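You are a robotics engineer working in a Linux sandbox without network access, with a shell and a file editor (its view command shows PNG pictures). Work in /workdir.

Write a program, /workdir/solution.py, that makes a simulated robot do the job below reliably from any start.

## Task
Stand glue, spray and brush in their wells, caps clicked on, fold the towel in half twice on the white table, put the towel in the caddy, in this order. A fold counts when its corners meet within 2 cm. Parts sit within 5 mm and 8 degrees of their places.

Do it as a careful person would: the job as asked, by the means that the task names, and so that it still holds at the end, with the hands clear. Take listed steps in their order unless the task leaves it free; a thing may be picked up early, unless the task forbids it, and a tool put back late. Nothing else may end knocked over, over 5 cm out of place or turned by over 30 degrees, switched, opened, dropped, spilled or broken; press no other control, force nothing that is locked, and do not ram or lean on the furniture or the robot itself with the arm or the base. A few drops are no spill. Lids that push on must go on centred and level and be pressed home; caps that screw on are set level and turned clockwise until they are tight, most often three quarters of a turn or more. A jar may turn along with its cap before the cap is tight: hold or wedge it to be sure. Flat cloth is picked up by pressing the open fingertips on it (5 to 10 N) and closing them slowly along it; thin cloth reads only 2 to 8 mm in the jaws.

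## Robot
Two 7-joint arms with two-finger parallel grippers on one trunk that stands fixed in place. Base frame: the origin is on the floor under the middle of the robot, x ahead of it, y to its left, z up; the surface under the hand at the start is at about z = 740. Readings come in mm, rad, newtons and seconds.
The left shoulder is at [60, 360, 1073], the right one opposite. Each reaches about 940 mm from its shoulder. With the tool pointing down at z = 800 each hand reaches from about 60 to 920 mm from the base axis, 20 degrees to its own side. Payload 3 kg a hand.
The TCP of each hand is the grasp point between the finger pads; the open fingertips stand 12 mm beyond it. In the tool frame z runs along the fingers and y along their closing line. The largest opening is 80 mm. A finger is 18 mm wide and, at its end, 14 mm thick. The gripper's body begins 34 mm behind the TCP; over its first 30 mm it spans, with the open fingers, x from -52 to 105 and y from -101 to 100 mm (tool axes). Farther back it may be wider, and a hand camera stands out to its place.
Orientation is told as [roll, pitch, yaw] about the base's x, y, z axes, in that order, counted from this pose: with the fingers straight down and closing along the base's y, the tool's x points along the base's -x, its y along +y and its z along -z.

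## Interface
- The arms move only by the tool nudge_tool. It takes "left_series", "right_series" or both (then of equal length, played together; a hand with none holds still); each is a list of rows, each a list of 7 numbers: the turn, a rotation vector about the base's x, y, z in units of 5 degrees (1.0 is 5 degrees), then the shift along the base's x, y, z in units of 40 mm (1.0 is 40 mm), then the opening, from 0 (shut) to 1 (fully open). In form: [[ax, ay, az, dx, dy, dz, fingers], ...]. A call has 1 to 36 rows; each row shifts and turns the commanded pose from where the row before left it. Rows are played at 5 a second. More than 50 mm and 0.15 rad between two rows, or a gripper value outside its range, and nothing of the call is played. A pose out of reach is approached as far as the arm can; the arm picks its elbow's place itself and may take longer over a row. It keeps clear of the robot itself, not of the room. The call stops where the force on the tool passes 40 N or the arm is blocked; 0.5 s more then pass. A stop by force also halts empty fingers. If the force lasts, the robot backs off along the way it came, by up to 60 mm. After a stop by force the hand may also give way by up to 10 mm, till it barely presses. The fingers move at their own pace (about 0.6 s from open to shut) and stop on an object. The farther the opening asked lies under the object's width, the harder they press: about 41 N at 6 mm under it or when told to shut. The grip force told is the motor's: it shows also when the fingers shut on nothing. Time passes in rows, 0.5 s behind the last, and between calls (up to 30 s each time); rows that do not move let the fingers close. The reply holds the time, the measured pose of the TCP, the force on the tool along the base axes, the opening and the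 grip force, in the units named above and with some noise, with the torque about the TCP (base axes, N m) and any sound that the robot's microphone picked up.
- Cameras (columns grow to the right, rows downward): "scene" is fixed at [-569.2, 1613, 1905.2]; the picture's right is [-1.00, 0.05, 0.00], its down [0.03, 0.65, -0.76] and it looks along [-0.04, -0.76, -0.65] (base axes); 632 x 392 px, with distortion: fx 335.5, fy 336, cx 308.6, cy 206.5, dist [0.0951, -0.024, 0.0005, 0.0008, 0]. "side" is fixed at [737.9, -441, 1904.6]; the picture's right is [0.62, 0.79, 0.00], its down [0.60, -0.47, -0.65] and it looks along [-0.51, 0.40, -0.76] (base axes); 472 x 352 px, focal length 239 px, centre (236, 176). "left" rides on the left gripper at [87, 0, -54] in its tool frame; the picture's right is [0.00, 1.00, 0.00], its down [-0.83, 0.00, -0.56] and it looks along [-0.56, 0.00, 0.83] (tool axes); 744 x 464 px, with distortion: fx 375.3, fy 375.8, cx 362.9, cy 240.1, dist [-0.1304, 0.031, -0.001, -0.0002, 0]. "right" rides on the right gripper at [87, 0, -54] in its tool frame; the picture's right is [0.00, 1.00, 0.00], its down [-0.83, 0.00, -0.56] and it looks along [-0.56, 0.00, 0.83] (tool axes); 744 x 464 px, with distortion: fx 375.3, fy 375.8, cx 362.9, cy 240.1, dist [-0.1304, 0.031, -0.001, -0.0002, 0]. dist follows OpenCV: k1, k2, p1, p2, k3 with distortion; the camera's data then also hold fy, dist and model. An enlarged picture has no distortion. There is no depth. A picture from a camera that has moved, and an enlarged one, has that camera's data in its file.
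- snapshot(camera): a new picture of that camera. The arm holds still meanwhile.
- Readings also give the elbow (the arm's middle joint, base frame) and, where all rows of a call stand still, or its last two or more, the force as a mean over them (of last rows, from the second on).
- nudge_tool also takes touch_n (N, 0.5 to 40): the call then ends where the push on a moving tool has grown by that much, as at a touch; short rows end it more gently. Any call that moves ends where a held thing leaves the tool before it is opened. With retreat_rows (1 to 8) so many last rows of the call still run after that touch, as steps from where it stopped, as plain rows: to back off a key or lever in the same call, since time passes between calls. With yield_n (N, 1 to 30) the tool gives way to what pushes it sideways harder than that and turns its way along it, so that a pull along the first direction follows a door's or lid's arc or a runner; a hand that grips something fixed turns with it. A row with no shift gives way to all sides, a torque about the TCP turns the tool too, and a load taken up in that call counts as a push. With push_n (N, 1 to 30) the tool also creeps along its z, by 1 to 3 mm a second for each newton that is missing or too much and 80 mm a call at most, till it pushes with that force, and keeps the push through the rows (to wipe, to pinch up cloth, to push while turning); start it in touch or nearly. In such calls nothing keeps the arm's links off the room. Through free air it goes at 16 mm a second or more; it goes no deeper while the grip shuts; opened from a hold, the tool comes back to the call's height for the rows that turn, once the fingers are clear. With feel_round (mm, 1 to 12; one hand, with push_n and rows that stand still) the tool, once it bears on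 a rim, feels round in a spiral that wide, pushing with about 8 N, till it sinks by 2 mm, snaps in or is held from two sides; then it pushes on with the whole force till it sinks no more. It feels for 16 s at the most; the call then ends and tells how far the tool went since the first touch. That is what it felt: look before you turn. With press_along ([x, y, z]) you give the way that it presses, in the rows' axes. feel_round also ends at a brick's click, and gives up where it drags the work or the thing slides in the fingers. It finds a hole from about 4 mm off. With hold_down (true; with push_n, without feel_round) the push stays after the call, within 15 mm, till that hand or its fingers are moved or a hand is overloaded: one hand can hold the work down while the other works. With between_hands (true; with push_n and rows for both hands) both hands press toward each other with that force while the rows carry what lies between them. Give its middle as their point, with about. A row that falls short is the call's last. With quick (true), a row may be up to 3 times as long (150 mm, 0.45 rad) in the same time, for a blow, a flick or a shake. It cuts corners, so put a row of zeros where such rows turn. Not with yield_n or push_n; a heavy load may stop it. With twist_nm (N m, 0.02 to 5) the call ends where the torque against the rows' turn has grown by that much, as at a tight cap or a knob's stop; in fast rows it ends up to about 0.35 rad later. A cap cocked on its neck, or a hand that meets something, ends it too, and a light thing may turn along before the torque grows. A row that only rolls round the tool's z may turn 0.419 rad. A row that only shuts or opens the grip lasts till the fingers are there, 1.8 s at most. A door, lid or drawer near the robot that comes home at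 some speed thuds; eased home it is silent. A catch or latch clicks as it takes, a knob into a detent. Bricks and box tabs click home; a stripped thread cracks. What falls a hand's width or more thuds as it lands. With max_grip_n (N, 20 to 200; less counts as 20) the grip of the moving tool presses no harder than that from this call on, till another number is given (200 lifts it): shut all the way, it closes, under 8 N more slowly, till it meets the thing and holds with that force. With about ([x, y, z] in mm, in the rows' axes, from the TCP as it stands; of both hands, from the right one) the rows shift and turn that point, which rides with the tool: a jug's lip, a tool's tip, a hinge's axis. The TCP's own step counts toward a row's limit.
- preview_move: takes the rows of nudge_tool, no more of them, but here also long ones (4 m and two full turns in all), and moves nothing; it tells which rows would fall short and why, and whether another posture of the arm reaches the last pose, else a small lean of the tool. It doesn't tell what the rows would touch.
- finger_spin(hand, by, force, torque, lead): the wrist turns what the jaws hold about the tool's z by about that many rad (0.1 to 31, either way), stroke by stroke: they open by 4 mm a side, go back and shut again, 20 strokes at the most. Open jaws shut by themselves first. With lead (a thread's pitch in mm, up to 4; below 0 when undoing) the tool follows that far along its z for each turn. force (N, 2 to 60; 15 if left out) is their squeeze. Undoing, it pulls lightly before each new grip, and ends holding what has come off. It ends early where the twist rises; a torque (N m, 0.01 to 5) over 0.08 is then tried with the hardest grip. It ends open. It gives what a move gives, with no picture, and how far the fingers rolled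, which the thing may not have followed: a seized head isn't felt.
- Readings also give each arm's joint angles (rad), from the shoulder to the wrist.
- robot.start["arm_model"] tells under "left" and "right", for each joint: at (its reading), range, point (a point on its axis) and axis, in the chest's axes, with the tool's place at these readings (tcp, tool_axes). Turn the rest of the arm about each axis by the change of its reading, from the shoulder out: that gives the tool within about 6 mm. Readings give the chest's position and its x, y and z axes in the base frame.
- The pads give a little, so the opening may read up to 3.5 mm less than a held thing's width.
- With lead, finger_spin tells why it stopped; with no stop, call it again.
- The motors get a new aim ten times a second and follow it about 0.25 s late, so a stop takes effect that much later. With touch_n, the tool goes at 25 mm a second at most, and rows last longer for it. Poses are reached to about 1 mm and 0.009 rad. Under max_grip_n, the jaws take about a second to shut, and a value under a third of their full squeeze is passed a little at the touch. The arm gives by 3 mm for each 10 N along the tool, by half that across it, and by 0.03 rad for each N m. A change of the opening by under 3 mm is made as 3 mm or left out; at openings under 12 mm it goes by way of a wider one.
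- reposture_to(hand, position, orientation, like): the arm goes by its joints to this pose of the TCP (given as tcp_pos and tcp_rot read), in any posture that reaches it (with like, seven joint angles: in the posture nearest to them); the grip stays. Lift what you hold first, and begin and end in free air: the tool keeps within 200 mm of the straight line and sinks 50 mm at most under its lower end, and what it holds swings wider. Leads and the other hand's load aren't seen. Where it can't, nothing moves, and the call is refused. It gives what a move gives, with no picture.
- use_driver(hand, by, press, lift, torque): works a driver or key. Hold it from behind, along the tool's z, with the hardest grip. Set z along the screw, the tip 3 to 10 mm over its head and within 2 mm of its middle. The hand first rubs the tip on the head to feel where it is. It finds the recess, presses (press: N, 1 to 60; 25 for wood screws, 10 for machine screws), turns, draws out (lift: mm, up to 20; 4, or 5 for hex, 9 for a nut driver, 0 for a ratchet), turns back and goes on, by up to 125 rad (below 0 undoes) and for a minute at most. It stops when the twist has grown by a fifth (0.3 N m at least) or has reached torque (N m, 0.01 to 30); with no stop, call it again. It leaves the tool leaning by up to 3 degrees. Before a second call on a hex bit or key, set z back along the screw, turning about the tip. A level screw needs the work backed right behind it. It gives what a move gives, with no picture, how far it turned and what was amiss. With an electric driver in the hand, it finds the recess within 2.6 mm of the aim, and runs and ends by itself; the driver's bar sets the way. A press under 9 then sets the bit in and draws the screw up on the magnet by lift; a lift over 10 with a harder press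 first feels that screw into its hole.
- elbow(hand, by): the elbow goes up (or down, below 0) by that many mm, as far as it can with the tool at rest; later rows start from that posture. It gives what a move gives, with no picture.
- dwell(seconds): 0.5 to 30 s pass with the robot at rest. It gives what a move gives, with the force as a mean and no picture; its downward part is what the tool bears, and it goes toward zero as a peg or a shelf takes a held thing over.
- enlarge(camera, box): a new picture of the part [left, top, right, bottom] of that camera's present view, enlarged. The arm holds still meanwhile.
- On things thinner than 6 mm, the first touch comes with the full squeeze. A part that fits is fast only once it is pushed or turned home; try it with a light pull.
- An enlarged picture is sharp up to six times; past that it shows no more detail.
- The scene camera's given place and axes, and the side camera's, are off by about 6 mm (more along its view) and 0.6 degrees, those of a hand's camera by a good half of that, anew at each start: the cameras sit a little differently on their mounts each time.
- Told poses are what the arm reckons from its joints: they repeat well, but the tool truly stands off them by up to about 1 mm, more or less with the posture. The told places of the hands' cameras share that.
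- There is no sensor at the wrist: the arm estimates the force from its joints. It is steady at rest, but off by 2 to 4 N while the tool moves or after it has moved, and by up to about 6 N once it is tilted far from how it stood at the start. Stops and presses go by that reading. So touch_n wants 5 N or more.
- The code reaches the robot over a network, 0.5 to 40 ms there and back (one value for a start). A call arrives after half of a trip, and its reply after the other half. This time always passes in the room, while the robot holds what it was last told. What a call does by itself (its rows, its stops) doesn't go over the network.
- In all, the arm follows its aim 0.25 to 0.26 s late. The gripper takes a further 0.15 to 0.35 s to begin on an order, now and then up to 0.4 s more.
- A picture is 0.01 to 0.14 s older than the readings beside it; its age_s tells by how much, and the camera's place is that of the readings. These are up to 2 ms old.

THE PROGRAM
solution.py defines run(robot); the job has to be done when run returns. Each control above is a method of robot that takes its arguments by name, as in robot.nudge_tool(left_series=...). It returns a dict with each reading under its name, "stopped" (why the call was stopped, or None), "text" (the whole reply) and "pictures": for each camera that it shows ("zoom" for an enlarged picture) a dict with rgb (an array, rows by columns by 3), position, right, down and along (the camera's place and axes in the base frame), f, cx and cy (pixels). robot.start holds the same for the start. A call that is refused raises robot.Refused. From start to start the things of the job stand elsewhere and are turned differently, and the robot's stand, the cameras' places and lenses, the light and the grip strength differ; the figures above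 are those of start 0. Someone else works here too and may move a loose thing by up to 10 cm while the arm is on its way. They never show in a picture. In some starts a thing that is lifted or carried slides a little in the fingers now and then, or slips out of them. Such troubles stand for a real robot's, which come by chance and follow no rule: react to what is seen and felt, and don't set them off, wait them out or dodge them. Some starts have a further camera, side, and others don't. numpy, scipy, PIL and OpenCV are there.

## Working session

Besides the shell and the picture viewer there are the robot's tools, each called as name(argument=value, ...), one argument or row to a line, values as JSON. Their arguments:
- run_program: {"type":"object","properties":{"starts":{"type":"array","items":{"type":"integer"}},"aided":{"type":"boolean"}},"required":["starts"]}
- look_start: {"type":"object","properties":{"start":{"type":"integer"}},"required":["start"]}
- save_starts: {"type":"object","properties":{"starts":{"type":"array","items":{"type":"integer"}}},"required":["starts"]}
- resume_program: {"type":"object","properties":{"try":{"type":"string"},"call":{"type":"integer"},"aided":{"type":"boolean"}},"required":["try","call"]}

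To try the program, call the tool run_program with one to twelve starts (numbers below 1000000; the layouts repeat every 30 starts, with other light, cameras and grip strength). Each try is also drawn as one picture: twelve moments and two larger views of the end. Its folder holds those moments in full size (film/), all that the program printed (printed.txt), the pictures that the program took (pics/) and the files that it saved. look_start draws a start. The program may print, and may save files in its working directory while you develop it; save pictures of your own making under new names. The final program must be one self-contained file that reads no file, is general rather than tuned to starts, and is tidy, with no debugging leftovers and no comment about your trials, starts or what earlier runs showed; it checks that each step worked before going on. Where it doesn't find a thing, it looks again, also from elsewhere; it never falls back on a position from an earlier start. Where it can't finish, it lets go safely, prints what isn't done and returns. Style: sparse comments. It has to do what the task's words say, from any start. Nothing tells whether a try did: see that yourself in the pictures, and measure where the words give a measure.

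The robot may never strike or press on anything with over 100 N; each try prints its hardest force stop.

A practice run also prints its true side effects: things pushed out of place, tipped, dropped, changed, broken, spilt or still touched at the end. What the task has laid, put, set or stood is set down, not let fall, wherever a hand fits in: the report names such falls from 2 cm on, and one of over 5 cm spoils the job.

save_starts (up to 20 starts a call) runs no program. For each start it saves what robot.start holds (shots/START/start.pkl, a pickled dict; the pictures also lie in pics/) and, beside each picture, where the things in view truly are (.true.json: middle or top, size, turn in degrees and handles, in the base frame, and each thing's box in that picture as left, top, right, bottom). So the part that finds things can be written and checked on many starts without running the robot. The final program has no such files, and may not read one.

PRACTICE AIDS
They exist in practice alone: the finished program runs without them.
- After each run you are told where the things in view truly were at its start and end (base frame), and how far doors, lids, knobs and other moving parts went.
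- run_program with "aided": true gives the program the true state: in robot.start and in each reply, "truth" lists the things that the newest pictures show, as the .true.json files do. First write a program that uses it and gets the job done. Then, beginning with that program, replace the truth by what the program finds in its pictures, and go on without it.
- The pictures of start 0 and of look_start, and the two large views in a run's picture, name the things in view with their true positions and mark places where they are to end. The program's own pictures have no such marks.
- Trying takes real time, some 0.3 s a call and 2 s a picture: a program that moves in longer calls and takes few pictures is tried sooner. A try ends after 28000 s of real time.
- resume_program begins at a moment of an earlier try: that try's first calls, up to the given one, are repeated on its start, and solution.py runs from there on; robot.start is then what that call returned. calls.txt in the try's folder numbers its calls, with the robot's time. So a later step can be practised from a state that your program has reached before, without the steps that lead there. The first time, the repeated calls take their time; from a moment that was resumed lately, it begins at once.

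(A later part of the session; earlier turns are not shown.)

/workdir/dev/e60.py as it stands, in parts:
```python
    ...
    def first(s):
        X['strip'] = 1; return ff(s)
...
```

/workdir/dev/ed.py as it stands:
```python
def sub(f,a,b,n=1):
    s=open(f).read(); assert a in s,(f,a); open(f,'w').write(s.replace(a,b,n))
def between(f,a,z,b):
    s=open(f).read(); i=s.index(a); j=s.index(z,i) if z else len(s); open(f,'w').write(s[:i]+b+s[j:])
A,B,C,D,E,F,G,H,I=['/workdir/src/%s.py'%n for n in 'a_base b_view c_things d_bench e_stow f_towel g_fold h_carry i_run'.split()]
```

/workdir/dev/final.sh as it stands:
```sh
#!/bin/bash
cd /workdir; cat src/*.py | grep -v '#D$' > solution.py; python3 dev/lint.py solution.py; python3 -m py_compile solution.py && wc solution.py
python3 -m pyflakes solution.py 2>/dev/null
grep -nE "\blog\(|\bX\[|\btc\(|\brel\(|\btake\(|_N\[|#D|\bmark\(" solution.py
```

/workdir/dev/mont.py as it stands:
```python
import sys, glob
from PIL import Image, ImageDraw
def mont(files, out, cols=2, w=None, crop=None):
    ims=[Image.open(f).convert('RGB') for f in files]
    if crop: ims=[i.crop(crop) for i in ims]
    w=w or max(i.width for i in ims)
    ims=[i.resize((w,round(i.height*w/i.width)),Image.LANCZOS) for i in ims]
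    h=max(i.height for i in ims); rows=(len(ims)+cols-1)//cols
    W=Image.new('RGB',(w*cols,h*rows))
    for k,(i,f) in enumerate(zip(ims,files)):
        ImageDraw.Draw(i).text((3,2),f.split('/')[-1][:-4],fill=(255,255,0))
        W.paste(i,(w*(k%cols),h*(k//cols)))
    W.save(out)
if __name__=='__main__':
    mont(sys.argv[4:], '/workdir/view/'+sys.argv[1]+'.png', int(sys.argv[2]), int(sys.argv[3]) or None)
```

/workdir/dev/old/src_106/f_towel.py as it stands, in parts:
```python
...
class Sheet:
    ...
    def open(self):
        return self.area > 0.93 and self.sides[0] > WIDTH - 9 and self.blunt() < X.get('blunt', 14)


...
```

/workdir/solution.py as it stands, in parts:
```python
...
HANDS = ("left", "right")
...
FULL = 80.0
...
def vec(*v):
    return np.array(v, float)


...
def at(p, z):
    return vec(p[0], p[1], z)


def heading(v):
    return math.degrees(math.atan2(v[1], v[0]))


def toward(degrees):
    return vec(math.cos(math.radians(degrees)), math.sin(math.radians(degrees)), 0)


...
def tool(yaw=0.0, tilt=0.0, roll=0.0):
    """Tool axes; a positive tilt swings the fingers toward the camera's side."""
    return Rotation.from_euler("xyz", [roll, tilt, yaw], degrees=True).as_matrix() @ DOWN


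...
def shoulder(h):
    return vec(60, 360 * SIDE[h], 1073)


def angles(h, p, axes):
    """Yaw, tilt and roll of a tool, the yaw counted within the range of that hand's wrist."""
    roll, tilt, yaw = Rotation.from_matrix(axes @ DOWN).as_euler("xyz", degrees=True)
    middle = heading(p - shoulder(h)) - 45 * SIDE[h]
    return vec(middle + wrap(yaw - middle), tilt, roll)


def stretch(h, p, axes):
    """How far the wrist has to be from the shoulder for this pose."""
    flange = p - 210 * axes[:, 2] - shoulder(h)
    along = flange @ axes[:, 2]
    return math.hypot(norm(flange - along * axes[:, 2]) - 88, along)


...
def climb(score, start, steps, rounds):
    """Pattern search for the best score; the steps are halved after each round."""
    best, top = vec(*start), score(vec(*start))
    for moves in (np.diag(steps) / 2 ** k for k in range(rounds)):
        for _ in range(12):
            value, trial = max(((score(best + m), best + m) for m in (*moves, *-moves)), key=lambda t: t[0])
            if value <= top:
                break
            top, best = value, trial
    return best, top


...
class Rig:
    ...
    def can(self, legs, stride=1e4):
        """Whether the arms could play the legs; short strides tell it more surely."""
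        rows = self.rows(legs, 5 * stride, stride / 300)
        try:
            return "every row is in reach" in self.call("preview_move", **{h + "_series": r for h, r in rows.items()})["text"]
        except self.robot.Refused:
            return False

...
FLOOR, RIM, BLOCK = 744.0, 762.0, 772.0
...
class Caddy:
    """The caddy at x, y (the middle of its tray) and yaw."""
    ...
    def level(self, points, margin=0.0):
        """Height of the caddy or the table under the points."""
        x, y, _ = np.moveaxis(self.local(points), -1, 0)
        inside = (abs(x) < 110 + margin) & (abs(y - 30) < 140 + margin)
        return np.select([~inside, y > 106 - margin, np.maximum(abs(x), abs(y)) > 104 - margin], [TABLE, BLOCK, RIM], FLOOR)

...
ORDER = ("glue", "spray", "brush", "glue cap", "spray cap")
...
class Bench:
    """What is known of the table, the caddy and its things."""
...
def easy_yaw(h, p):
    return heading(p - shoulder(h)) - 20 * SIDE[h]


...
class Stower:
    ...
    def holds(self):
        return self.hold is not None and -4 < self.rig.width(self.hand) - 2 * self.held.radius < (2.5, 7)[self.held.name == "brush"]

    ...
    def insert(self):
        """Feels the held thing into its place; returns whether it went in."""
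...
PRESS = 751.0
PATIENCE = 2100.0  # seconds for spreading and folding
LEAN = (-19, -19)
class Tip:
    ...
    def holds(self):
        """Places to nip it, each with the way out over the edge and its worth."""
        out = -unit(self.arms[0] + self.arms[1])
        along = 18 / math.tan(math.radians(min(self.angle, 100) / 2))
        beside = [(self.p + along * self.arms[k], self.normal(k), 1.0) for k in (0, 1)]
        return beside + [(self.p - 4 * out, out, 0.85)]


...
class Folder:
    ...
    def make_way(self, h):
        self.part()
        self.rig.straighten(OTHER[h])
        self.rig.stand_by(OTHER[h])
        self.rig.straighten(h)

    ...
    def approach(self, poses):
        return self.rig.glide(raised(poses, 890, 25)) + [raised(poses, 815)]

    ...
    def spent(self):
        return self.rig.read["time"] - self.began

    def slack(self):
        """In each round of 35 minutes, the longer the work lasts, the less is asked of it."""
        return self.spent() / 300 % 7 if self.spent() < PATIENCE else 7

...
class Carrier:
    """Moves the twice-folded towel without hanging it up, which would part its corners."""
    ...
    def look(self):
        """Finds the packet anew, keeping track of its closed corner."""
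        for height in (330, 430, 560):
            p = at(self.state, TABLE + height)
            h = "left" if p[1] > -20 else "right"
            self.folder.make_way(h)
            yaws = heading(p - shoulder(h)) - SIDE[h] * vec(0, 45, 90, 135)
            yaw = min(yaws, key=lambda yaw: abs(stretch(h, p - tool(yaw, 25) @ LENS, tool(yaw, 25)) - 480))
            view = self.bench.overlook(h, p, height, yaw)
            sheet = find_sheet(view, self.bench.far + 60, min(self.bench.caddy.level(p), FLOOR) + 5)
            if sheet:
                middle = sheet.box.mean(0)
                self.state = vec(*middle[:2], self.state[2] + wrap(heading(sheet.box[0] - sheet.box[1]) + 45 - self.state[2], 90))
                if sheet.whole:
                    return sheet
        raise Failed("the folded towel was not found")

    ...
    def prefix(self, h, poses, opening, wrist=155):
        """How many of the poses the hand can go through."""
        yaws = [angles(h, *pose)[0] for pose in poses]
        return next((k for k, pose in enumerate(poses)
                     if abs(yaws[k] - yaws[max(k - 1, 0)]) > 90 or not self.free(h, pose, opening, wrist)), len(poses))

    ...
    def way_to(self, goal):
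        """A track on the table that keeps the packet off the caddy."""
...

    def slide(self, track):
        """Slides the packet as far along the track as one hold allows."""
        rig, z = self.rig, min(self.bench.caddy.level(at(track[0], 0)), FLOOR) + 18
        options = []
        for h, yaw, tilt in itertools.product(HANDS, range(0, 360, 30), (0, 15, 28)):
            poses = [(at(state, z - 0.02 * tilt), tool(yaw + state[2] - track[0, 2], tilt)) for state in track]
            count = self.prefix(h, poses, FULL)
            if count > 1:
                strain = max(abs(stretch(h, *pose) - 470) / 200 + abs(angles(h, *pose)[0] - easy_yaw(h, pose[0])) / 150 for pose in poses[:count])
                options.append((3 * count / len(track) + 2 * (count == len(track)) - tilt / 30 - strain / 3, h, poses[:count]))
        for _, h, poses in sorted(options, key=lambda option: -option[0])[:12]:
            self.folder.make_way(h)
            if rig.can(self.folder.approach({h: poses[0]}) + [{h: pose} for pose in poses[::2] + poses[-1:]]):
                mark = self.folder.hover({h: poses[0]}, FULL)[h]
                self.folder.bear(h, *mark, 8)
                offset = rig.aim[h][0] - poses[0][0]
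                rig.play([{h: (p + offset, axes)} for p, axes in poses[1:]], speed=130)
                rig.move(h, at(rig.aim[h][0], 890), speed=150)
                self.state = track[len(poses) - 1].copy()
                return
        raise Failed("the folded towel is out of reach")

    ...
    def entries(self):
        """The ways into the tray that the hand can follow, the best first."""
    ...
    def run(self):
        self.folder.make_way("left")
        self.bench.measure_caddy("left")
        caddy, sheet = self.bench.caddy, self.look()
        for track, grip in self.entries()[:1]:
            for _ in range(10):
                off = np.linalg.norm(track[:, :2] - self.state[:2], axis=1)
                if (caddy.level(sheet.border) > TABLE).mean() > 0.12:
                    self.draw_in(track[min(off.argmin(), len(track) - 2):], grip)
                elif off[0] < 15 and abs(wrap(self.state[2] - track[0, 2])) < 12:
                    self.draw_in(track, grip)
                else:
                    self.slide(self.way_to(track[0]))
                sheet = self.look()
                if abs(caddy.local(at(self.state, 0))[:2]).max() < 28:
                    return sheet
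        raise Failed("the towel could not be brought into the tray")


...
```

run_program(
  starts=[102,103,104,105,106,107,108,109,110,111,112,113],
  aided=false,
)

```text
start 102: the program ran to its end; ended at 587 s after 386 calls; force stops 0; side effects: none; picture: runs/127_start102/film.png
truly, at the start (base frame, mm): glue stick middle [477.0, 154.0, 786.0], turned -128.0 degrees; bed spray middle [551.0, 250.0, 792.0], turned -128.0 degrees; nozzle brush middle [422.0, 275.0, 752.0], turned -38.0 degrees; glue cap middle [504.0, 287.0, 757.0], turned -128.0 degrees; spray cap middle [429.0, 190.0, 760.0], turned -128.0 degrees; towel middle [514.0, -253.0, 767.0], its own corners [[471.0, -273.0, 744.0], [550.0, -341.0, 757.0], [459.0, -308.0, 757.0], [521.0, -135.0, 741.0]], 19% lying open; white table top [696.0, -283.0, 740.0], turned -90.0 degrees; caddy top [471.0, 236.0, 744.0], turned -128.0 degrees; caddy middle [495.0, 218.0, 756.0], turned -128.0 degrees; fan carrier middle [686.0, 539.0, 764.0], turned 0.0 degrees
truly, at the end (base frame, mm): glue stick middle [627.0, 205.0, 786.0], turned -129.0 degrees; bed spray middle [585.0, 149.0, 792.0], turned -98.0 degrees; nozzle brush middle [541.0, 93.0, 795.0], turned 143.0 degrees; glue cap middle [627.0, 205.0, 822.0], turned -162.0 degrees; spray cap middle [585.0, 149.0, 830.0], turned -127.0 degrees; towel middle [470.0, 244.0, 750.0], its own corners [[367.0, 245.0, 748.0], [371.0, 232.0, 757.0], [366.0, 229.0, 749.0], [362.0, 238.0, 748.0]], 26% lying open; white table top [696.0, -283.0, 740.0], turned -90.0 degrees; caddy top [471.0, 236.0, 744.0], turned -128.0 degrees; folded teal t-shirt middle [511.0, -741.0, 771.0], turned -89.0 degrees; folded teal t-shirt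 middle [519.0, -737.0, 750.0], turned -91.0 degrees; fan carrier middle [686.0, 539.0, 764.0], turned 0.0 degrees

start 103: the program ran to its end; ended at 546 s after 367 calls; force stops 0; side effects: none; picture: runs/127_start103/film.png
truly, at the start (base frame, mm): glue stick middle [467.0, 252.0, 786.0], turned -21.0 degrees; bed spray middle [353.0, 296.0, 792.0], turned -21.0 degrees; nozzle brush middle [366.0, 164.0, 752.0], turned 69.0 degrees; glue cap middle [331.0, 240.0, 757.0], turned -21.0 degrees; spray cap middle [445.0, 196.0, 760.0], turned -21.0 degrees; towel middle [480.0, -170.0, 768.0], its own corners [[430.0, -198.0, 741.0], [503.0, -256.0, 760.0], [416.0, -216.0, 782.0], [475.0, -48.0, 741.0]], 18% lying open; white table top [646.0, -134.0, 740.0], turned -90.0 degrees; caddy top [389.0, 223.0, 744.0], turned -21.0 degrees; caddy middle [400.0, 251.0, 756.0], turned -21.0 degrees
truly, at the end (base frame, mm): glue stick middle [376.0, 382.0, 786.0], turned -21.0 degrees; bed spray middle [440.0, 357.0, 792.0], turned -21.0 degrees; nozzle brush middle [506.0, 332.0, 795.0], turned -19.0 degrees; glue cap middle [376.0, 382.0, 822.0], turned -36.0 degrees; spray cap middle [440.0, 357.0, 830.0], turned -21.0 degrees; towel middle [376.0, 228.0, 748.0], its own corners [[408.0, 126.0, 746.0], [417.0, 137.0, 755.0], [421.0, 138.0, 749.0], [418.0, 128.0, 750.0]], 26% lying open; white table top [646.0, -134.0, 740.0], turned -90.0 degrees; caddy top [389.0, 224.0, 744.0], turned -21.0 degrees; folded teal t-shirt middle [461.0, -591.0, 771.0], turned -89.0 degrees; folded teal t-shirt middle [469.0, -587.0, 750.0], turned -91.0 degrees; caddy middle [400.0, 252.0, 756.0], turned -21.0 degrees; fan carrier middle [636.0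, 689.0, 764.0], turned 0.0 degrees

start 104: the program ran to its end; ended at 752 s after 468 calls; force stops 0; side effects: none; picture: runs/127_start104/film.png
truly, at the start (base frame, mm): glue stick middle [600.0, 228.0, 786.0], turned 69.0 degrees; bed spray middle [556.0, 114.0, 792.0], turned 69.0 degrees; nozzle brush middle [688.0, 127.0, 752.0], turned 159.0 degrees; glue cap middle [612.0, 92.0, 757.0], turned 69.0 degrees; spray cap middle [656.0, 206.0, 760.0], turned 69.0 degrees; towel middle [466.0, -280.0, 767.0], its own corners [[411.0, -286.0, 742.0], [460.0, -381.0, 743.0], [428.0, -291.0, 805.0], [494.0, -153.0, 741.0]], 22% lying open; white table top [646.0, -233.0, 740.0], turned -90.0 degrees; caddy top [629.0, 150.0, 744.0], turned 69.0 degrees; caddy middle [601.0, 161.0, 756.0], turned 69.0 degrees
truly, at the end (base frame, mm): glue stick middle [470.0, 137.0, 786.0], turned 80.0 degrees; bed spray middle [496.0, 202.0, 792.0], turned 54.0 degrees; nozzle brush middle [520.0, 266.0, 795.0], turned -19.0 degrees; glue cap middle [470.0, 137.0, 822.0], turned 68.0 degrees; spray cap middle [496.0, 202.0, 830.0], turned 68.0 degrees; towel middle [612.0, 149.0, 748.0], its own corners [[630.0, 49.0, 747.0], [628.0, 50.0, 757.0], [614.0, 43.0, 748.0], [622.0, 42.0, 748.0]], 26% lying open; white table top [646.0, -233.0, 740.0], turned -90.0 degrees; caddy top [629.0, 150.0, 744.0], turned 69.0 degrees; folded teal t-shirt middle [461.0, -691.0, 771.0], turned -89.0 degrees; folded teal t-shirt middle [469.0, -687.0, 750.0], turned -91.0 degrees; fan carrier middle [636.0, 589.0, 764.0], turned 0.0 degrees

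start 105: the program ran to its end; ended at 2292 s after 1203 calls; force stops 0; side effects: none; picture: runs/127_start105/film.png
truly, at the start (base frame, mm): glue stick middle [551.0, 169.0, 786.0], turned 13.0 degrees; bed spray middle [432.0, 141.0, 792.0], turned 13.0 degrees; nozzle brush middle [517.0, 40.0, 752.0], turned 103.0 degrees; spray cap middle [564.0, 110.0, 760.0], turned 13.0 degrees; towel middle [471.0, -377.0, 763.0], its own corners [[423.0, -388.0, 741.0], [468.0, -486.0, 741.0], [524.0, -391.0, 782.0], [505.0, -256.0, 741.0]], 24% lying open; white table top [646.0, -333.0, 740.0], turned -90.0 degrees; caddy top [503.0, 101.0, 744.0], turned 13.0 degrees; caddy middle [496.0, 130.0, 756.0], turned 13.0 degrees; fan carrier middle [636.0, 489.0, 764.0], turned 0.0 degrees; box leaflet middle [935.0, 7.0, 873.0], turned -90.0 degrees
truly, at the end (base frame, mm): glue stick middle [401.0, 225.0, 786.0], turned 13.0 degrees; bed spray middle [470.0, 239.0, 792.0], turned 14.0 degrees; nozzle brush middle [538.0, 256.0, 795.0], turned -167.0 degrees; glue cap middle [401.0, 225.0, 822.0], turned 13.0 degrees; spray cap middle [470.0, 239.0, 830.0], turned 14.0 degrees; towel middle [542.0, -249.0, 742.0], its own corners [[389.0, -85.0, 741.0], [699.0, -100.0, 752.0], [696.0, -409.0, 747.0], [383.0, -399.0, 742.0]], 100% lying open; white table top [646.0, -333.0, 740.0], turned -90.0 degrees; caddy top [503.0, 101.0, 744.0], turned 13.0 degrees; folded teal t-shirt middle [461.0, -791.0, 771.0], turned -89.0 degrees; folded teal t-shirt middle [470.0, -787.0, 750.0], turned -91.0 degrees; fan carrier middle [636.0, 489.0, 764.0], turned 0.0 degrees
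Not done: folding the towel twice; putting the towel in the caddy (the towel could not be folded evenly).

start 106: the program ran to its end; ended at 1175 s after 689 calls; force stops 0; side effects: none; picture: runs/127_start106/film.png
truly, at the start (base frame, mm): glue stick middle [534.0, 142.0, 786.0], turned -14.0 degrees; bed spray middle [416.0, 172.0, 792.0], turned -14.0 degrees; nozzle brush middle [445.0, 43.0, 752.0], turned 76.0 degrees; glue cap middle [401.0, 114.0, 757.0], turned -14.0 degrees; spray cap middle [519.0, 84.0, 760.0], turned -14.0 degrees; towel middle [436.0, -273.0, 767.0], its own corners [[382.0, -262.0, 749.0], [417.0, -354.0, 759.0], [372.0, -283.0, 803.0], [485.0, -183.0, 743.0]], 21% lying open; white table top [646.0, -283.0, 740.0], turned -90.0 degrees; caddy top [461.0, 104.0, 744.0], turned -14.0 degrees; caddy middle [468.0, 133.0, 756.0], turned -14.0 degrees; fan carrier middle [636.0, 539.0, 764.0], turned 0.0 degrees; box leaflet middle [935.0, 57.0, 873.0], turned -90.0 degrees
truly, at the end (base frame, mm): glue stick middle [428.0, 261.0, 786.0], turned -29.0 degrees; bed spray middle [496.0, 243.0, 792.0], turned -14.0 degrees; nozzle brush middle [563.0, 226.0, 795.0], turned 165.0 degrees; glue cap middle [428.0, 261.0, 822.0], turned 1.0 degrees; spray cap middle [496.0, 243.0, 830.0], turned -14.0 degrees; towel middle [450.0, 105.0, 749.0], its own corners [[485.0, 7.0, 748.0], [493.0, 8.0, 752.0], [500.0, 17.0, 755.0], [496.0, 18.0, 761.0]], 26% lying open; white table top [646.0, -283.0, 740.0], turned -90.0 degrees; caddy top [461.0, 104.0, 744.0], turned -14.0 degrees; folded teal t-shirt middle [461.0, -741.0, 771.0], turned -89.0 degrees; folded teal t-shirt middle [469.0, -737.0, 750.0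], turned -91.0 degrees; fan carrier middle [636.0, 539.0, 764.0], turned 0.0 degrees

start 107: the program ran to its end; ended at 1764 s after 963 calls; force stops 4, the hardest at 49 N; side effects: none; picture: runs/127_start107/film.png
truly, at the start (base frame, mm): glue stick middle [558.0, 129.0, 786.0], turned 156.0 degrees; bed spray middle [669.0, 79.0, 792.0], turned 156.0 degrees; nozzle brush middle [664.0, 211.0, 752.0], turned -114.0 degrees; glue cap middle [694.0, 133.0, 757.0], turned 156.0 degrees; spray cap middle [583.0, 184.0, 760.0], turned 156.0 degrees; towel middle [550.0, -275.0, 766.0], its own corners [[497.0, -282.0, 744.0], [554.0, -375.0, 748.0], [475.0, -305.0, 762.0], [602.0, -170.0, 741.0]], 19% lying open; white table top [746.0, -283.0, 740.0], turned -90.0 degrees; caddy top [637.0, 154.0, 744.0], turned 156.0 degrees; caddy middle [625.0, 126.0, 756.0], turned 156.0 degrees
truly, at the end (base frame, mm): glue stick middle [642.0, -5.0, 786.0], turned 155.0 degrees; bed spray middle [579.0, 24.0, 792.0], turned 156.0 degrees; nozzle brush middle [513.0, 51.0, 795.0], turned 156.0 degrees; glue cap middle [642.0, -5.0, 822.0], turned 155.0 degrees; spray cap middle [579.0, 24.0, 830.0], turned 154.0 degrees; towel middle [816.0, -35.0, 743.0], its own corners [[804.0, -140.0, 746.0], [803.0, -136.0, 747.0], [795.0, -136.0, 741.0], [799.0, -140.0, 741.0]], 27% lying open; white table top [746.0, -283.0, 740.0], turned -90.0 degrees; caddy top [637.0, 154.0, 744.0], turned 156.0 degrees; folded teal t-shirt middle [561.0, -741.0, 771.0], turned -89.0 degrees; folded teal t-shirt middle [570.0, -737.0, 750.0], turned -91.0 degrees
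Not done: putting the towel in the caddy (the folded towel is out of reach).

start 108: the program ran to its end; ended at 1787 s after 954 calls; force stops 2, the hardest at 40 N; side effects: none; picture: runs/127_start108/film.png
truly, at the start (base frame, mm): glue stick middle [571.0, 126.0, 786.0], turned 75.0 degrees; bed spray middle [541.0, 7.0, 792.0], turned 75.0 degrees; nozzle brush middle [670.0, 35.0, 752.0], turned 165.0 degrees; glue cap middle [599.0, -8.0, 757.0], turned 75.0 degrees; spray cap middle [629.0, 110.0, 760.0], turned 75.0 degrees; towel middle [586.0, -317.0, 765.0], its own corners [[543.0, -330.0, 743.0], [613.0, -408.0, 742.0], [523.0, -337.0, 752.0], [606.0, -187.0, 741.0]], 20% lying open; white table top [746.0, -333.0, 740.0], turned -90.0 degrees; caddy top [609.0, 52.0, 744.0], turned 75.0 degrees; caddy middle [580.0, 59.0, 756.0], turned 75.0 degrees; fan carrier middle [736.0, 489.0, 764.0], turned 0.0 degrees
truly, at the end (base frame, mm): glue stick middle [453.0, 21.0, 786.0], turned 76.0 degrees; bed spray middle [471.0, 88.0, 792.0], turned 75.0 degrees; nozzle brush middle [488.0, 156.0, 795.0], turned -13.0 degrees; glue cap middle [453.0, 21.0, 822.0], turned 75.0 degrees; spray cap middle [471.0, 88.0, 830.0], turned 75.0 degrees; towel middle [605.0, 55.0, 749.0], its own corners [[641.0, -42.0, 750.0], [646.0, -37.0, 756.0], [655.0, -40.0, 754.0], [656.0, -37.0, 752.0]], 25% lying open; white table top [746.0, -333.0, 740.0], turned -90.0 degrees; caddy top [609.0, 52.0, 744.0], turned 75.0 degrees; folded teal t-shirt middle [561.0, -791.0, 771.0], turned -89.0 degrees; folded teal t-shirt middle [570.0, -787.0, 750.0], turned -91.0 degrees

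start 109: the program ran to its end; ended at 1836 s after 994 calls; force stops 0; side effects: none; picture: runs/127_start109/film.png
truly, at the start (base frame, mm): glue stick middle [444.0, 283.0, 786.0], turned 163.0 degrees; bed spray middle [561.0, 248.0, 792.0], turned 163.0 degrees; nozzle brush middle [538.0, 378.0, 752.0], turned -107.0 degrees; glue cap middle [578.0, 305.0, 757.0], turned 163.0 degrees; spray cap middle [462.0, 340.0, 760.0], turned 163.0 degrees; towel middle [439.0, -152.0, 771.0], its own corners [[402.0, -170.0, 741.0], [477.0, -245.0, 746.0], [393.0, -159.0, 780.0], [476.0, -50.0, 741.0]], 18% lying open; white table top [646.0, -233.0, 740.0], turned -90.0 degrees; caddy top [520.0, 318.0, 744.0], turned 163.0 degrees; caddy middle [511.0, 289.0, 756.0], turned 163.0 degrees; fan carrier middle [636.0, 589.0, 764.0], turned 0.0 degrees; box leaflet middle [935.0, 107.0, 873.0], turned -90.0 degrees
truly, at the end (base frame, mm): glue stick middle [546.0, 161.0, 786.0], turned 164.0 degrees; bed spray middle [479.0, 181.0, 792.0], turned 163.0 degrees; nozzle brush middle [413.0, 201.0, 795.0], turned 162.0 degrees; glue cap middle [546.0, 161.0, 822.0], turned 164.0 degrees; spray cap middle [479.0, 181.0, 830.0], turned 163.0 degrees; towel middle [517.0, 306.0, 749.0], its own corners [[614.0, 337.0, 747.0], [609.0, 335.0, 751.0], [617.0, 328.0, 746.0], [616.0, 338.0, 745.0]], 25% lying open; white table top [646.0, -233.0, 740.0], turned -90.0 degrees; caddy top [520.0, 318.0, 744.0], turned 163.0 degrees; folded teal t-shirt middle [461.0, -691.0, 771.0], turned -89.0 degrees; folded teal t-shirt middle [469.0, -687.0, 750.0], turned -91.0 degrees; fan carrier middle [636.0, 589.0, 764.0], turned 0.0 degrees; caddy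 middle [511.0, 289.0, 756.0], turned 163.0 degrees

start 110: the program ran to its end; ended at 542 s after 350 calls; force stops 0; side effects: none; picture: runs/127_start110/film.png
truly, at the start (base frame, mm): glue stick middle [365.0, 221.0, 786.0], turned -176.0 degrees; bed spray middle [486.0, 229.0, 792.0], turned -176.0 degrees; nozzle brush middle [420.0, 343.0, 752.0], turned -86.0 degrees; glue cap middle [483.0, 289.0, 757.0], turned -176.0 degrees; spray cap middle [361.0, 281.0, 760.0], turned -176.0 degrees; towel middle [458.0, -222.0, 766.0], its own corners [[405.0, -238.0, 744.0], [479.0, -293.0, 742.0], [405.0, -289.0, 783.0], [476.0, -109.0, 741.0]], 20% lying open; white table top [646.0, -233.0, 740.0], turned -90.0 degrees; caddy top [423.0, 280.0, 744.0], turned -176.0 degrees; fan carrier middle [636.0, 589.0, 764.0], turned 0.0 degrees; caddy middle [425.0, 250.0, 756.0], turned -176.0 degrees
truly, at the end (base frame, mm): glue stick middle [502.0, 142.0, 786.0], turned -175.0 degrees; bed spray middle [431.0, 137.0, 792.0], turned -176.0 degrees; nozzle brush middle [364.0, 132.0, 795.0], turned -177.0 degrees; glue cap middle [502.0, 142.0, 822.0], turned -176.0 degrees; spray cap middle [432.0, 137.0, 830.0], turned -176.0 degrees; towel middle [424.0, 277.0, 749.0], its own corners [[497.0, 353.0, 747.0], [495.0, 344.0, 750.0], [504.0, 345.0, 745.0], [504.0, 350.0, 746.0]], 25% lying open; white table top [646.0, -233.0, 740.0], turned -90.0 degrees; caddy top [423.0, 280.0, 744.0], turned -176.0 degrees; folded teal t-shirt middle [461.0, -691.0, 771.0], turned -89.0 degrees; folded teal t-shirt middle [470.0, -687.0, 750.0], turned -91.0 degrees; fan carrier middle [636.0, 589.0, 764.0], turned 0.0 degrees

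start 111: the program ran to its end; ended at 566 s after 360 calls; force stops 0; side effects: none; picture: runs/127_start111/film.png
truly, at the start (base frame, mm): glue stick middle [458.0, 105.0, 786.0], turned -127.0 degrees; bed spray middle [531.0, 203.0, 792.0], turned -127.0 degrees; nozzle brush middle [401.0, 226.0, 752.0], turned -37.0 degrees; glue cap middle [483.0, 239.0, 757.0], turned -127.0 degrees; spray cap middle [410.0, 141.0, 760.0], turned -127.0 degrees; towel middle [437.0, -252.0, 765.0], its own corners [[384.0, -249.0, 747.0], [430.0, -352.0, 750.0], [395.0, -250.0, 803.0], [493.0, -167.0, 741.0]], 21% lying open; white table top [646.0, -233.0, 740.0], turned -90.0 degrees; caddy top [451.0, 188.0, 744.0], turned -127.0 degrees; caddy middle [475.0, 170.0, 756.0], turned -127.0 degrees; fan carrier middle [636.0, 589.0, 764.0], turned 0.0 degrees
truly, at the end (base frame, mm): glue stick middle [608.0, 160.0, 786.0], turned -126.0 degrees; bed spray middle [566.0, 103.0, 792.0], turned -127.0 degrees; nozzle brush middle [524.0, 47.0, 795.0], turned 143.0 degrees; glue cap middle [608.0, 160.0, 822.0], turned -112.0 degrees; spray cap middle [566.0, 103.0, 830.0], turned -127.0 degrees; towel middle [459.0, 190.0, 750.0], its own corners [[354.0, 174.0, 747.0], [362.0, 164.0, 752.0], [361.0, 159.0, 751.0], [356.0, 167.0, 756.0]], 25% lying open; white table top [646.0, -233.0, 740.0], turned -90.0 degrees; caddy top [451.0, 188.0, 744.0], turned -127.0 degrees; folded teal t-shirt middle [461.0, -691.0, 771.0], turned -89.0 degrees; folded teal t-shirt middle [470.0, -687.0, 750.0], turned -91.0 degrees; fan carrier middle [636.0, 589.0, 764.0], turned 0.0 degrees

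start 112: the program ran to its end; ended at 590 s after 376 calls; force stops 0; side effects: none; picture: runs/127_start112/film.png
truly, at the start (base frame, mm): glue stick middle [559.0, 316.0, 786.0], turned 84.0 degrees; bed spray middle [546.0, 195.0, 792.0], turned 84.0 degrees; nozzle brush middle [669.0, 242.0, 752.0], turned 174.0 degrees; glue cap middle [606.0, 189.0, 757.0], turned 84.0 degrees; spray cap middle [618.0, 310.0, 760.0], turned 84.0 degrees; towel middle [452.0, -137.0, 764.0], its own corners [[407.0, -148.0, 746.0], [473.0, -219.0, 754.0], [385.0, -176.0, 741.0], [451.0, -22.0, 741.0]], 18% lying open; white table top [646.0, -183.0, 740.0], turned -90.0 degrees; caddy top [607.0, 249.0, 744.0], turned 84.0 degrees; caddy middle [577.0, 252.0, 756.0], turned 84.0 degrees; fan carrier middle [636.0, 639.0, 764.0], turned 0.0 degrees
truly, at the end (base frame, mm): glue stick middle [457.0, 195.0, 786.0], turned 84.0 degrees; bed spray middle [465.0, 264.0, 792.0], turned 84.0 degrees; nozzle brush middle [471.0, 334.0, 795.0], turned -5.0 degrees; glue cap middle [457.0, 195.0, 822.0], turned 85.0 degrees; spray cap middle [465.0, 264.0, 830.0], turned 98.0 degrees; towel middle [602.0, 249.0, 749.0], its own corners [[652.0, 156.0, 745.0], [659.0, 159.0, 745.0], [659.0, 162.0, 755.0], [656.0, 167.0, 756.0]], 25% lying open; white table top [646.0, -183.0, 740.0], turned -90.0 degrees; caddy top [607.0, 249.0, 744.0], turned 84.0 degrees; folded teal t-shirt middle [461.0, -641.0, 771.0], turned -89.0 degrees; folded teal t-shirt middle [469.0, -637.0, 750.0], turned -91.0 degrees; fan carrier middle [636.0, 639.0, 764.0], turned 0.0 degrees; caddy middle [577.0, 252.0, 756.0], turned 84.0 degrees

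start 113: the program ran to its end; ended at 779 s after 474 calls; force stops 0; side effects: none; picture: runs/127_start113/film.png
truly, at the start (base frame, mm): glue stick middle [384.0, 292.0, 786.0], turned 163.0 degrees; bed spray middle [501.0, 256.0, 792.0], turned 163.0 degrees; nozzle brush middle [479.0, 387.0, 752.0], turned -107.0 degrees; glue cap middle [519.0, 314.0, 757.0], turned 163.0 degrees; spray cap middle [402.0, 350.0, 760.0], turned 163.0 degrees; towel middle [434.0, -120.0, 768.0], its own corners [[380.0, -122.0, 741.0], [441.0, -202.0, 759.0], [375.0, -137.0, 803.0], [440.0, 7.0, 741.0]], 21% lying open; white table top [646.0, -134.0, 740.0], turned -90.0 degrees; caddy top [460.0, 327.0, 744.0], turned 163.0 degrees; caddy middle [451.0, 298.0, 756.0], turned 163.0 degrees; fan carrier middle [636.0, 689.0, 764.0], turned 0.0 degrees
truly, at the end (base frame, mm): glue stick middle [485.0, 169.0, 786.0], turned 148.0 degrees; bed spray middle [417.0, 191.0, 792.0], turned 163.0 degrees; nozzle brush middle [351.0, 212.0, 795.0], turned 162.0 degrees; glue cap middle [485.0, 169.0, 822.0], turned 149.0 degrees; spray cap middle [417.0, 191.0, 830.0], turned 162.0 degrees; towel middle [459.0, 317.0, 749.0], its own corners [[558.0, 343.0, 745.0], [560.0, 350.0, 745.0], [556.0, 352.0, 748.0], [553.0, 352.0, 751.0]], 25% lying open; white table top [646.0, -134.0, 740.0], turned -90.0 degrees; caddy top [460.0, 327.0, 744.0], turned 163.0 degrees; folded teal t-shirt middle [461.0, -591.0, 771.0], turned -89.0 degrees; folded teal t-shirt middle [469.0, -587.0, 750.0], turned -91.0 degrees; fan carrier middle [636.0, 689.0, 764.0], turned 0.0 degrees; caddy middle [451.0, 298.0, 756.0], turned 163.0 degrees
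```

```bash
cd /workdir; p=runs/127_start107/pics; python3 dev/mont.py a107 4 480 $(ls $p/*.png | grep -v 000_ | awk -F/ '{n=$NF; sub(/_.*/,"",n); print n, $0}' | sort -n | tail -12 | cut -d' ' -f2); tail -95 runs/127_start107/calls.txt | awk '{printf "%s:%s:%s ", $1,$2,substr($4,1,4)}'; cat runs/127_start107/printed.txt; for f in $(ls $p/*.json | grep -v 000_ | awk -F/ '{n=$NF; sub(/_.*/,"",n); print n, $0}' | sort -n | tail -9 | cut -d' ' -f2); do echo $(basename $f) $(cut -c1-80 $f); done; (OMP_NUM_THREADS=1 nohup python3 dev/an126.py runs/127_start105 >/tmp/an_a.log 2>&1 &)
```

```text
867:1590.1:nudg 868:1590.8:nudg 869:1596.7:nudg 870:1596.7:prev 871:1603.5:nudg 872:1605.4:nudg 873:1606.7:nudg 874:1611.8:nudg 875:1613.1:nudg 876:1616.2:nudg 877:1618.6:nudg 878:1619.7:dwel 879:1619.7:snap 880:1619.8:prev 881:1622.8:nudg 882:1623.8:dwel 883:1623.8:snap 884:1628.7:nudg 885:1629.6:nudg 886:1630.4:nudg 887:1632.5:nudg 888:1633.6:nudg 889:1636.9:nudg 890:1637.1:prev 891:1644.6:nudg 892:1645.8:nudg 893:1647.1:nudg 894:1649.0:nudg 895:1652.5:nudg 896:1654.8:nudg 897:1655.8:dwel 898:1655.8:snap 899:1656.0:prev 900:1659.1:nudg 901:1660.1:dwel 902:1660.1:snap 903:1665.8:nudg 904:1666.7:nudg 905:1667.5:nudg 906:1670.0:nudg 907:1671.1:nudg 908:1672.0:nudg 909:1672.8:nudg 910:1673.5:nudg 911:1677.1:nudg 912:1678.5:nudg 913:1684.4:nudg 914:1684.6:prev 915:1692.7:nudg 916:1694.7:nudg 917:1696.0:nudg 918:1697.1:nudg 919:1700.0:nudg 920:1702.3:nudg 921:1703.3:dwel 922:1703.3:snap 923:1703.5:prev 924:1706.1:nudg 925:1707.1:dwel 926:1707.1:snap 927:1709.5:nudg 928:1709.5:prev 929:1712.4:nudg 930:1713.4:dwel 931:1713.5:snap 932:1713.5:prev 933:1716.1:nudg 934:1717.1:dwel 935:1717.1:snap 936:1718.8:nudg 937:1721.7:nudg 938:1722.7:dwel 939:1722.7:snap 940:1724.6:prev 941:1731.7:nudg 942:1732.7:nudg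 943:1733.4:nudg 944:1734.1:nudg 945:1737.7:nudg 946:1739.2:nudg 947:1742.9:nudg 948:1743.9:dwel 949:1744.0:snap 950:1744.3:prev 951:1746.6:nudg 952:1747.8:nudg 953:1748.5:nudg 954:1750.6:nudg 955:1752.1:nudg 956:1754.6:nudg 957:1755.6:dwel 958:1755.7:snap 959:1756.6:nudg 960:1759.5:nudg 961:1764.2:nudg Not done: putting the towel in the caddy (the folded towel is out of reach).
966_right.json {"position": [521.4, -272.4, 1159.8], "right": [-1.0, 0.0092, 0.0013], "down": [
970_right.json {"position": [773.4, -275.4, 1019.6], "right": [-0.0148, -0.9999, 0.0021], "down
990_right.json {"position": [521.5, -204.5, 1158.5], "right": [-0.9999, 0.0118, -0.0046], "down
994_right.json {"position": [689.4, -336.0, 883.1], "right": [-0.6839, -0.7296, 0.001], "down":
999_left.json {"position": [473.1, 116.5, 1063.6], "right": [-0.0007, 1.0, 0.002], "down": [0.
1003_left.json {"position": [581.8, 258.7, 1064.4], "right": [0.9642, 0.265, -0.0015], "down":
1007_right.json {"position": [531.3, -189.9, 1067.4], "right": [-0.9415, -0.337, -0.0033], "down
1018_right.json {"position": [765.9, -136.2, 1068.2], "right": [-0.4677, -0.8839, -0.0016], "dow
1027_right.json {"position": [814.5, -32.3, 1069.6], "right": [-0.3724, -0.928, -0.0018], "down"
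```

View /workdir/view/a107.png

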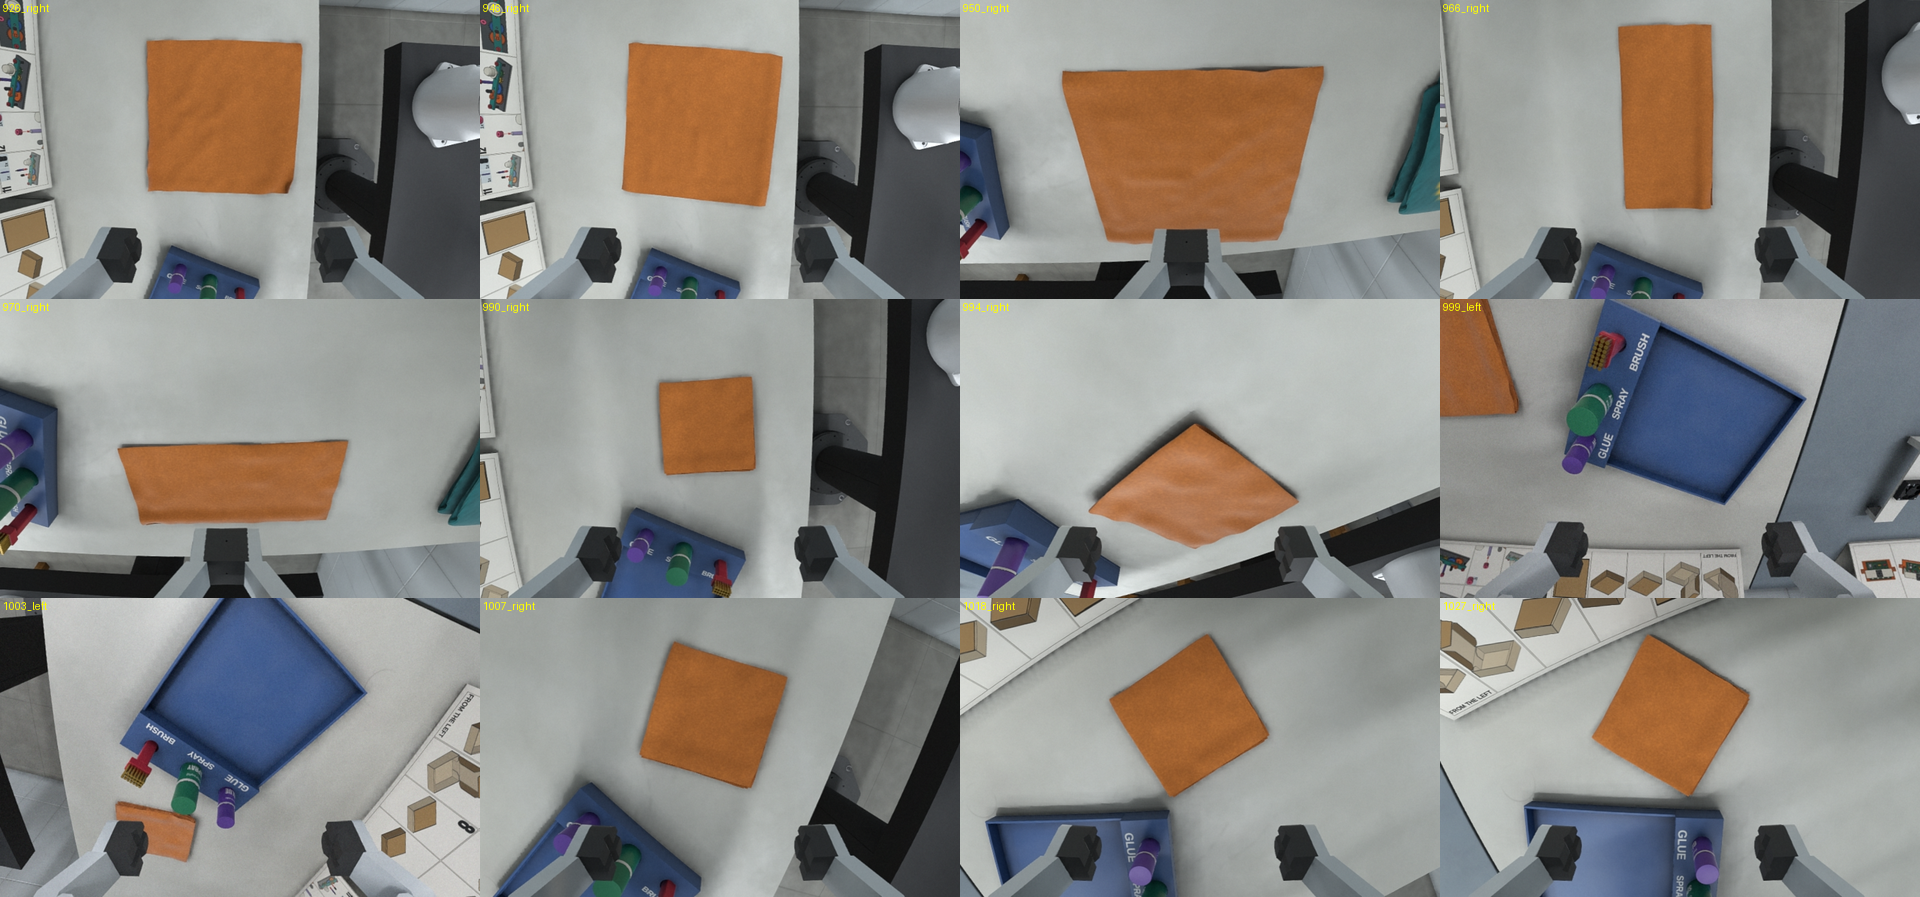

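```bash
cd /workdir && cat > /tmp/e.py <<'EOF'
exec(open('/workdir/dev/ed.py').read())
between(H,'    def slide(self, track):','            self.folder.make_way(h)\n            if rig.can(self.folder.approach({h: poses[0]})','''    def holds(self, track, inward):
        """Hands and their poses along the track, that far from the packet's middle toward the shoulder; the best first."""
        z, options = min(self.bench.caddy.level(at(track[0], 0)), FLOOR) + 18, []
        for h, yaw, tilt in itertools.product(HANDS, range(0, 360, 30), (0, 15, 28)):
            way = heading(shoulder(h) - track[0])
            poses = [(at(state, z - 0.02 * tilt) + inward * toward(way + turned), tool(yaw + turned, tilt))
                     for state, turned in zip(track, track[:, 2] - track[0, 2])]
            count = self.prefix(h, poses, FULL)
            if count > 1:
                awkward = max(abs(stretch(h, *pose) - 470) / 200 + abs(angles(h, *pose)[0] - easy_yaw(h, pose[0])) / 150
                              for pose in poses[:count])
                options.append((3 * count / len(track) + 2 * (count == len(track)) - tilt / 30 - awkward / 3, h, poses[:count]))
        return [option[1:] for option in sorted(options, key=lambda option: -option[0])[:12]]

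    def slide(self, track):
        """Slides the packet as far along the track as one hold allows."""
        rig = self.rig
        for h, poses in (hold for inward in (0, 25, 45) for hold in self.holds(track, inward)):
''')
sub(F,"PATIENCE = 2100.0","PATIENCE = 6300.0")
EOF
python3 /tmp/e.py; bash dev/final.sh | head -2; cp solution.py /tmp/sol128.py
cat > /tmp/t2.py <<'EOF'
import sys,time,types; sys.path.insert(0,'/tmp')
from sol128 import *
b=Bench(None); b.near,b.far,b.right=446,1000,-630; b.caddy=Caddy((637,154,156)); b.done=set(ORDER)
c=Carrier(types.SimpleNamespace(bench=b,rig=None,place=vec(531,-190,0)))
e=c.entries(); print([(t[0].round(),g) for t,g in e]); goal=e[0][0][0]
c.state=vec(816,-35,80)
for k in range(4):
    tr=c.way_to(goal); print('state',c.state.round(),len(tr))
    hs=[(i,c.holds(tr,i)) for i in (0,25,45)]
    print([(i,[(h,len(p),angles(h,*p[0]).round().tolist(),round(stretch(h,*p[-1]))) for h,p in v[:2]]) for i,v in hs])
    h,p=next(v[0] for i,v in hs if v); c.state=tr[len(p)-1].copy()
    if len(p)==len(tr): break
EOF
timeout 40 python3 /tmp/t2.py; for d in runs/*_start{17,47,77}; do [ -f $d/log.txt ] && grep -q "SLIDE" $d/log.txt && echo $d $(head -1 $d/calls.txt) "|" $(grep -E "SLIDE|STAGED|IN TRAY|FOLDED 2" $d/log.txt | cut -c1-60 | tr '\n' ';'); done
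```

```text
NO ATTR held setter 1015
  2193  13789 110438 solution.py
[(array([815.,  25.,  96.]), (90, 12, -12)), (array([422., 200., 396.]), (-90, 0, -12)), (array([780., 364., 246.]), (78, 0, -12)), (array([431., 306., 336.]), (-90, 0, -12)), (array([698., 401., 246.]), (-90, 0, -12)), (array([536., 438., 291.]), (-90, 0, -12))]
state [816. -35.  80.] 12
[(0, [('right', 2, [210.0, 28.0, 0.0], 672)]), (25, [('right', 10, [180.0, 28.0, 0.0], 670), ('right', 10, [210.0, 28.0, 0.0], 672)]), (45, [('right', 12, [150.0, 28.0, 0.0], 667), ('left', 12, [-180.0, 28.0, 0.0], 646)])]
state [816. -30.  81.] 12
[(0, []), (25, [('left', 12, [-210.0, 28.0, 0.0], 649), ('right', 10, [180.0, 28.0, 0.0], 671)]), (45, [('right', 12, [150.0, 28.0, 0.0], 668), ('left', 12, [-180.0, 28.0, 0.0], 645)])]
```

```bash
cd /workdir && cat > /tmp/e.py <<'EOF'
exec(open('/workdir/dev/ed.py').read())
sub(F," % 7 if self.spent() < PATIENCE else 7"," % 7")
sub(H,"for _ in range(10):","for _ in range(12):")
EOF
python3 /tmp/e.py; bash dev/final.sh | head -2; cp solution.py dev/old/final_128_long.py; sed -i 's/^PATIENCE = 6300.0/PATIENCE = 600.0/' solution.py; diff solution.py dev/old/final_128_long.py; awk '{ if ($3=="rise") {printf " rise%s%s", $4, $5} else if ($3=="K-") {printf " | %s -%s", $2, $5} else if ($3=="K0") {sub(/.*blunt/,"",$0); printf " | F b%s s%s h%s", $1,$3,$5} else {t=$2; k=$3; sub(/.*area/,"",$0); printf " | %s %s%s", t, k, $0} }' /tmp/an_127_start105.txt
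```

```text
NO ATTR held setter 1015
  2193  13783 110404 solution.py
1407c1407
< PATIENCE = 600.0  # seconds for spreading and folding
---
> PATIENCE = 6300.0  # seconds for spreading and folding
 | t7.2 -0.23 | t182.5 -0.22 | t186.3 -0.22 | t232.0 -0.49 | F b11 s-4.8 h-3.4 | F b10 s6.3 h2.7 rise[13.3,1.6] | F b5 s-4.6 h0.4 | F b10 s1.2 h-1.5 rise[9.9,1.7] | t450.8 K1 0.50 [157.5 321.2] blunt 5  rise[9.5,6.5] | t488.1 -0.45 | t522.4 -0.28 | t559.6 -0.26 | t591.2 -0.45 | t635.4 -0.41 | t673.9 -0.42 | t676.8 -0.41 | t713.9 -0.84 | F b9 s12.7 h6.9 rise[14.7,1.1] | F b13 s-10.2 h-8.7 | F b8 s11.3 h6.7 rise[2.8,4.5] | t880.8 K1 0.50 [158. 318.] blunt 5  rise[7.2,7.1] | t917.7 -0.47 | t957.0 -0.40 | t991.6 -0.34 | t1040.2 -0.49 | t1076.3 -0.75 | F b16 s-15.9 h-16.6 | F b10 s15.1 h4.7 rise[8.3,9.3] | F b12 s-11.4 h-3.7 | F b10 s12.2 h2.7 rise[6.1,10.5] | t1274.5 K1 0.50 [158.1 319.9] blunt 5  rise[11.7,8.3] | t1313.9 -0.45 | t1352.4 -0.28 | t1398.0 -0.31 | t1437.5 -0.40 | t1477.5 -0.54 | F b10 s-9.5 h-5.7 | F b7 s4.5 h0.8 rise[4.2,5.6] | t1595.5 K1 0.50 [158.2 318.5] blunt 6  rise[3.0,8.1] | t1653.2 K2 0.26 [161.9 165.2] blunt 21 creased 0.042 | t1688.3 -0.41 | t1712.5 -0.40 | t1751.0 -0.42 | F b10 s-5.7 h2.2 | F b6 s-0.1 h-1.0 | F b11 s-4.8 h-2.5 | F b10 s5.3 h2.1 rise[1.8,8.3] | t1949.9 K1 0.50 [158.8 318.5] blunt 5  rise[5.8,5.4] | t2002.7 K2 0.26 [162.4 165.6] blunt 14 creased 0.123 | t2045.2 -0.24 | t2074.8 -0.34 | t2114.3 -0.73 | F b11 s-10.4 h-3.1 | F b7 s5.5 h6.5 rise[13.3,2.0] | F b9 s-8.6 h-2.9 | F b7 s6.7 h3.2
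```

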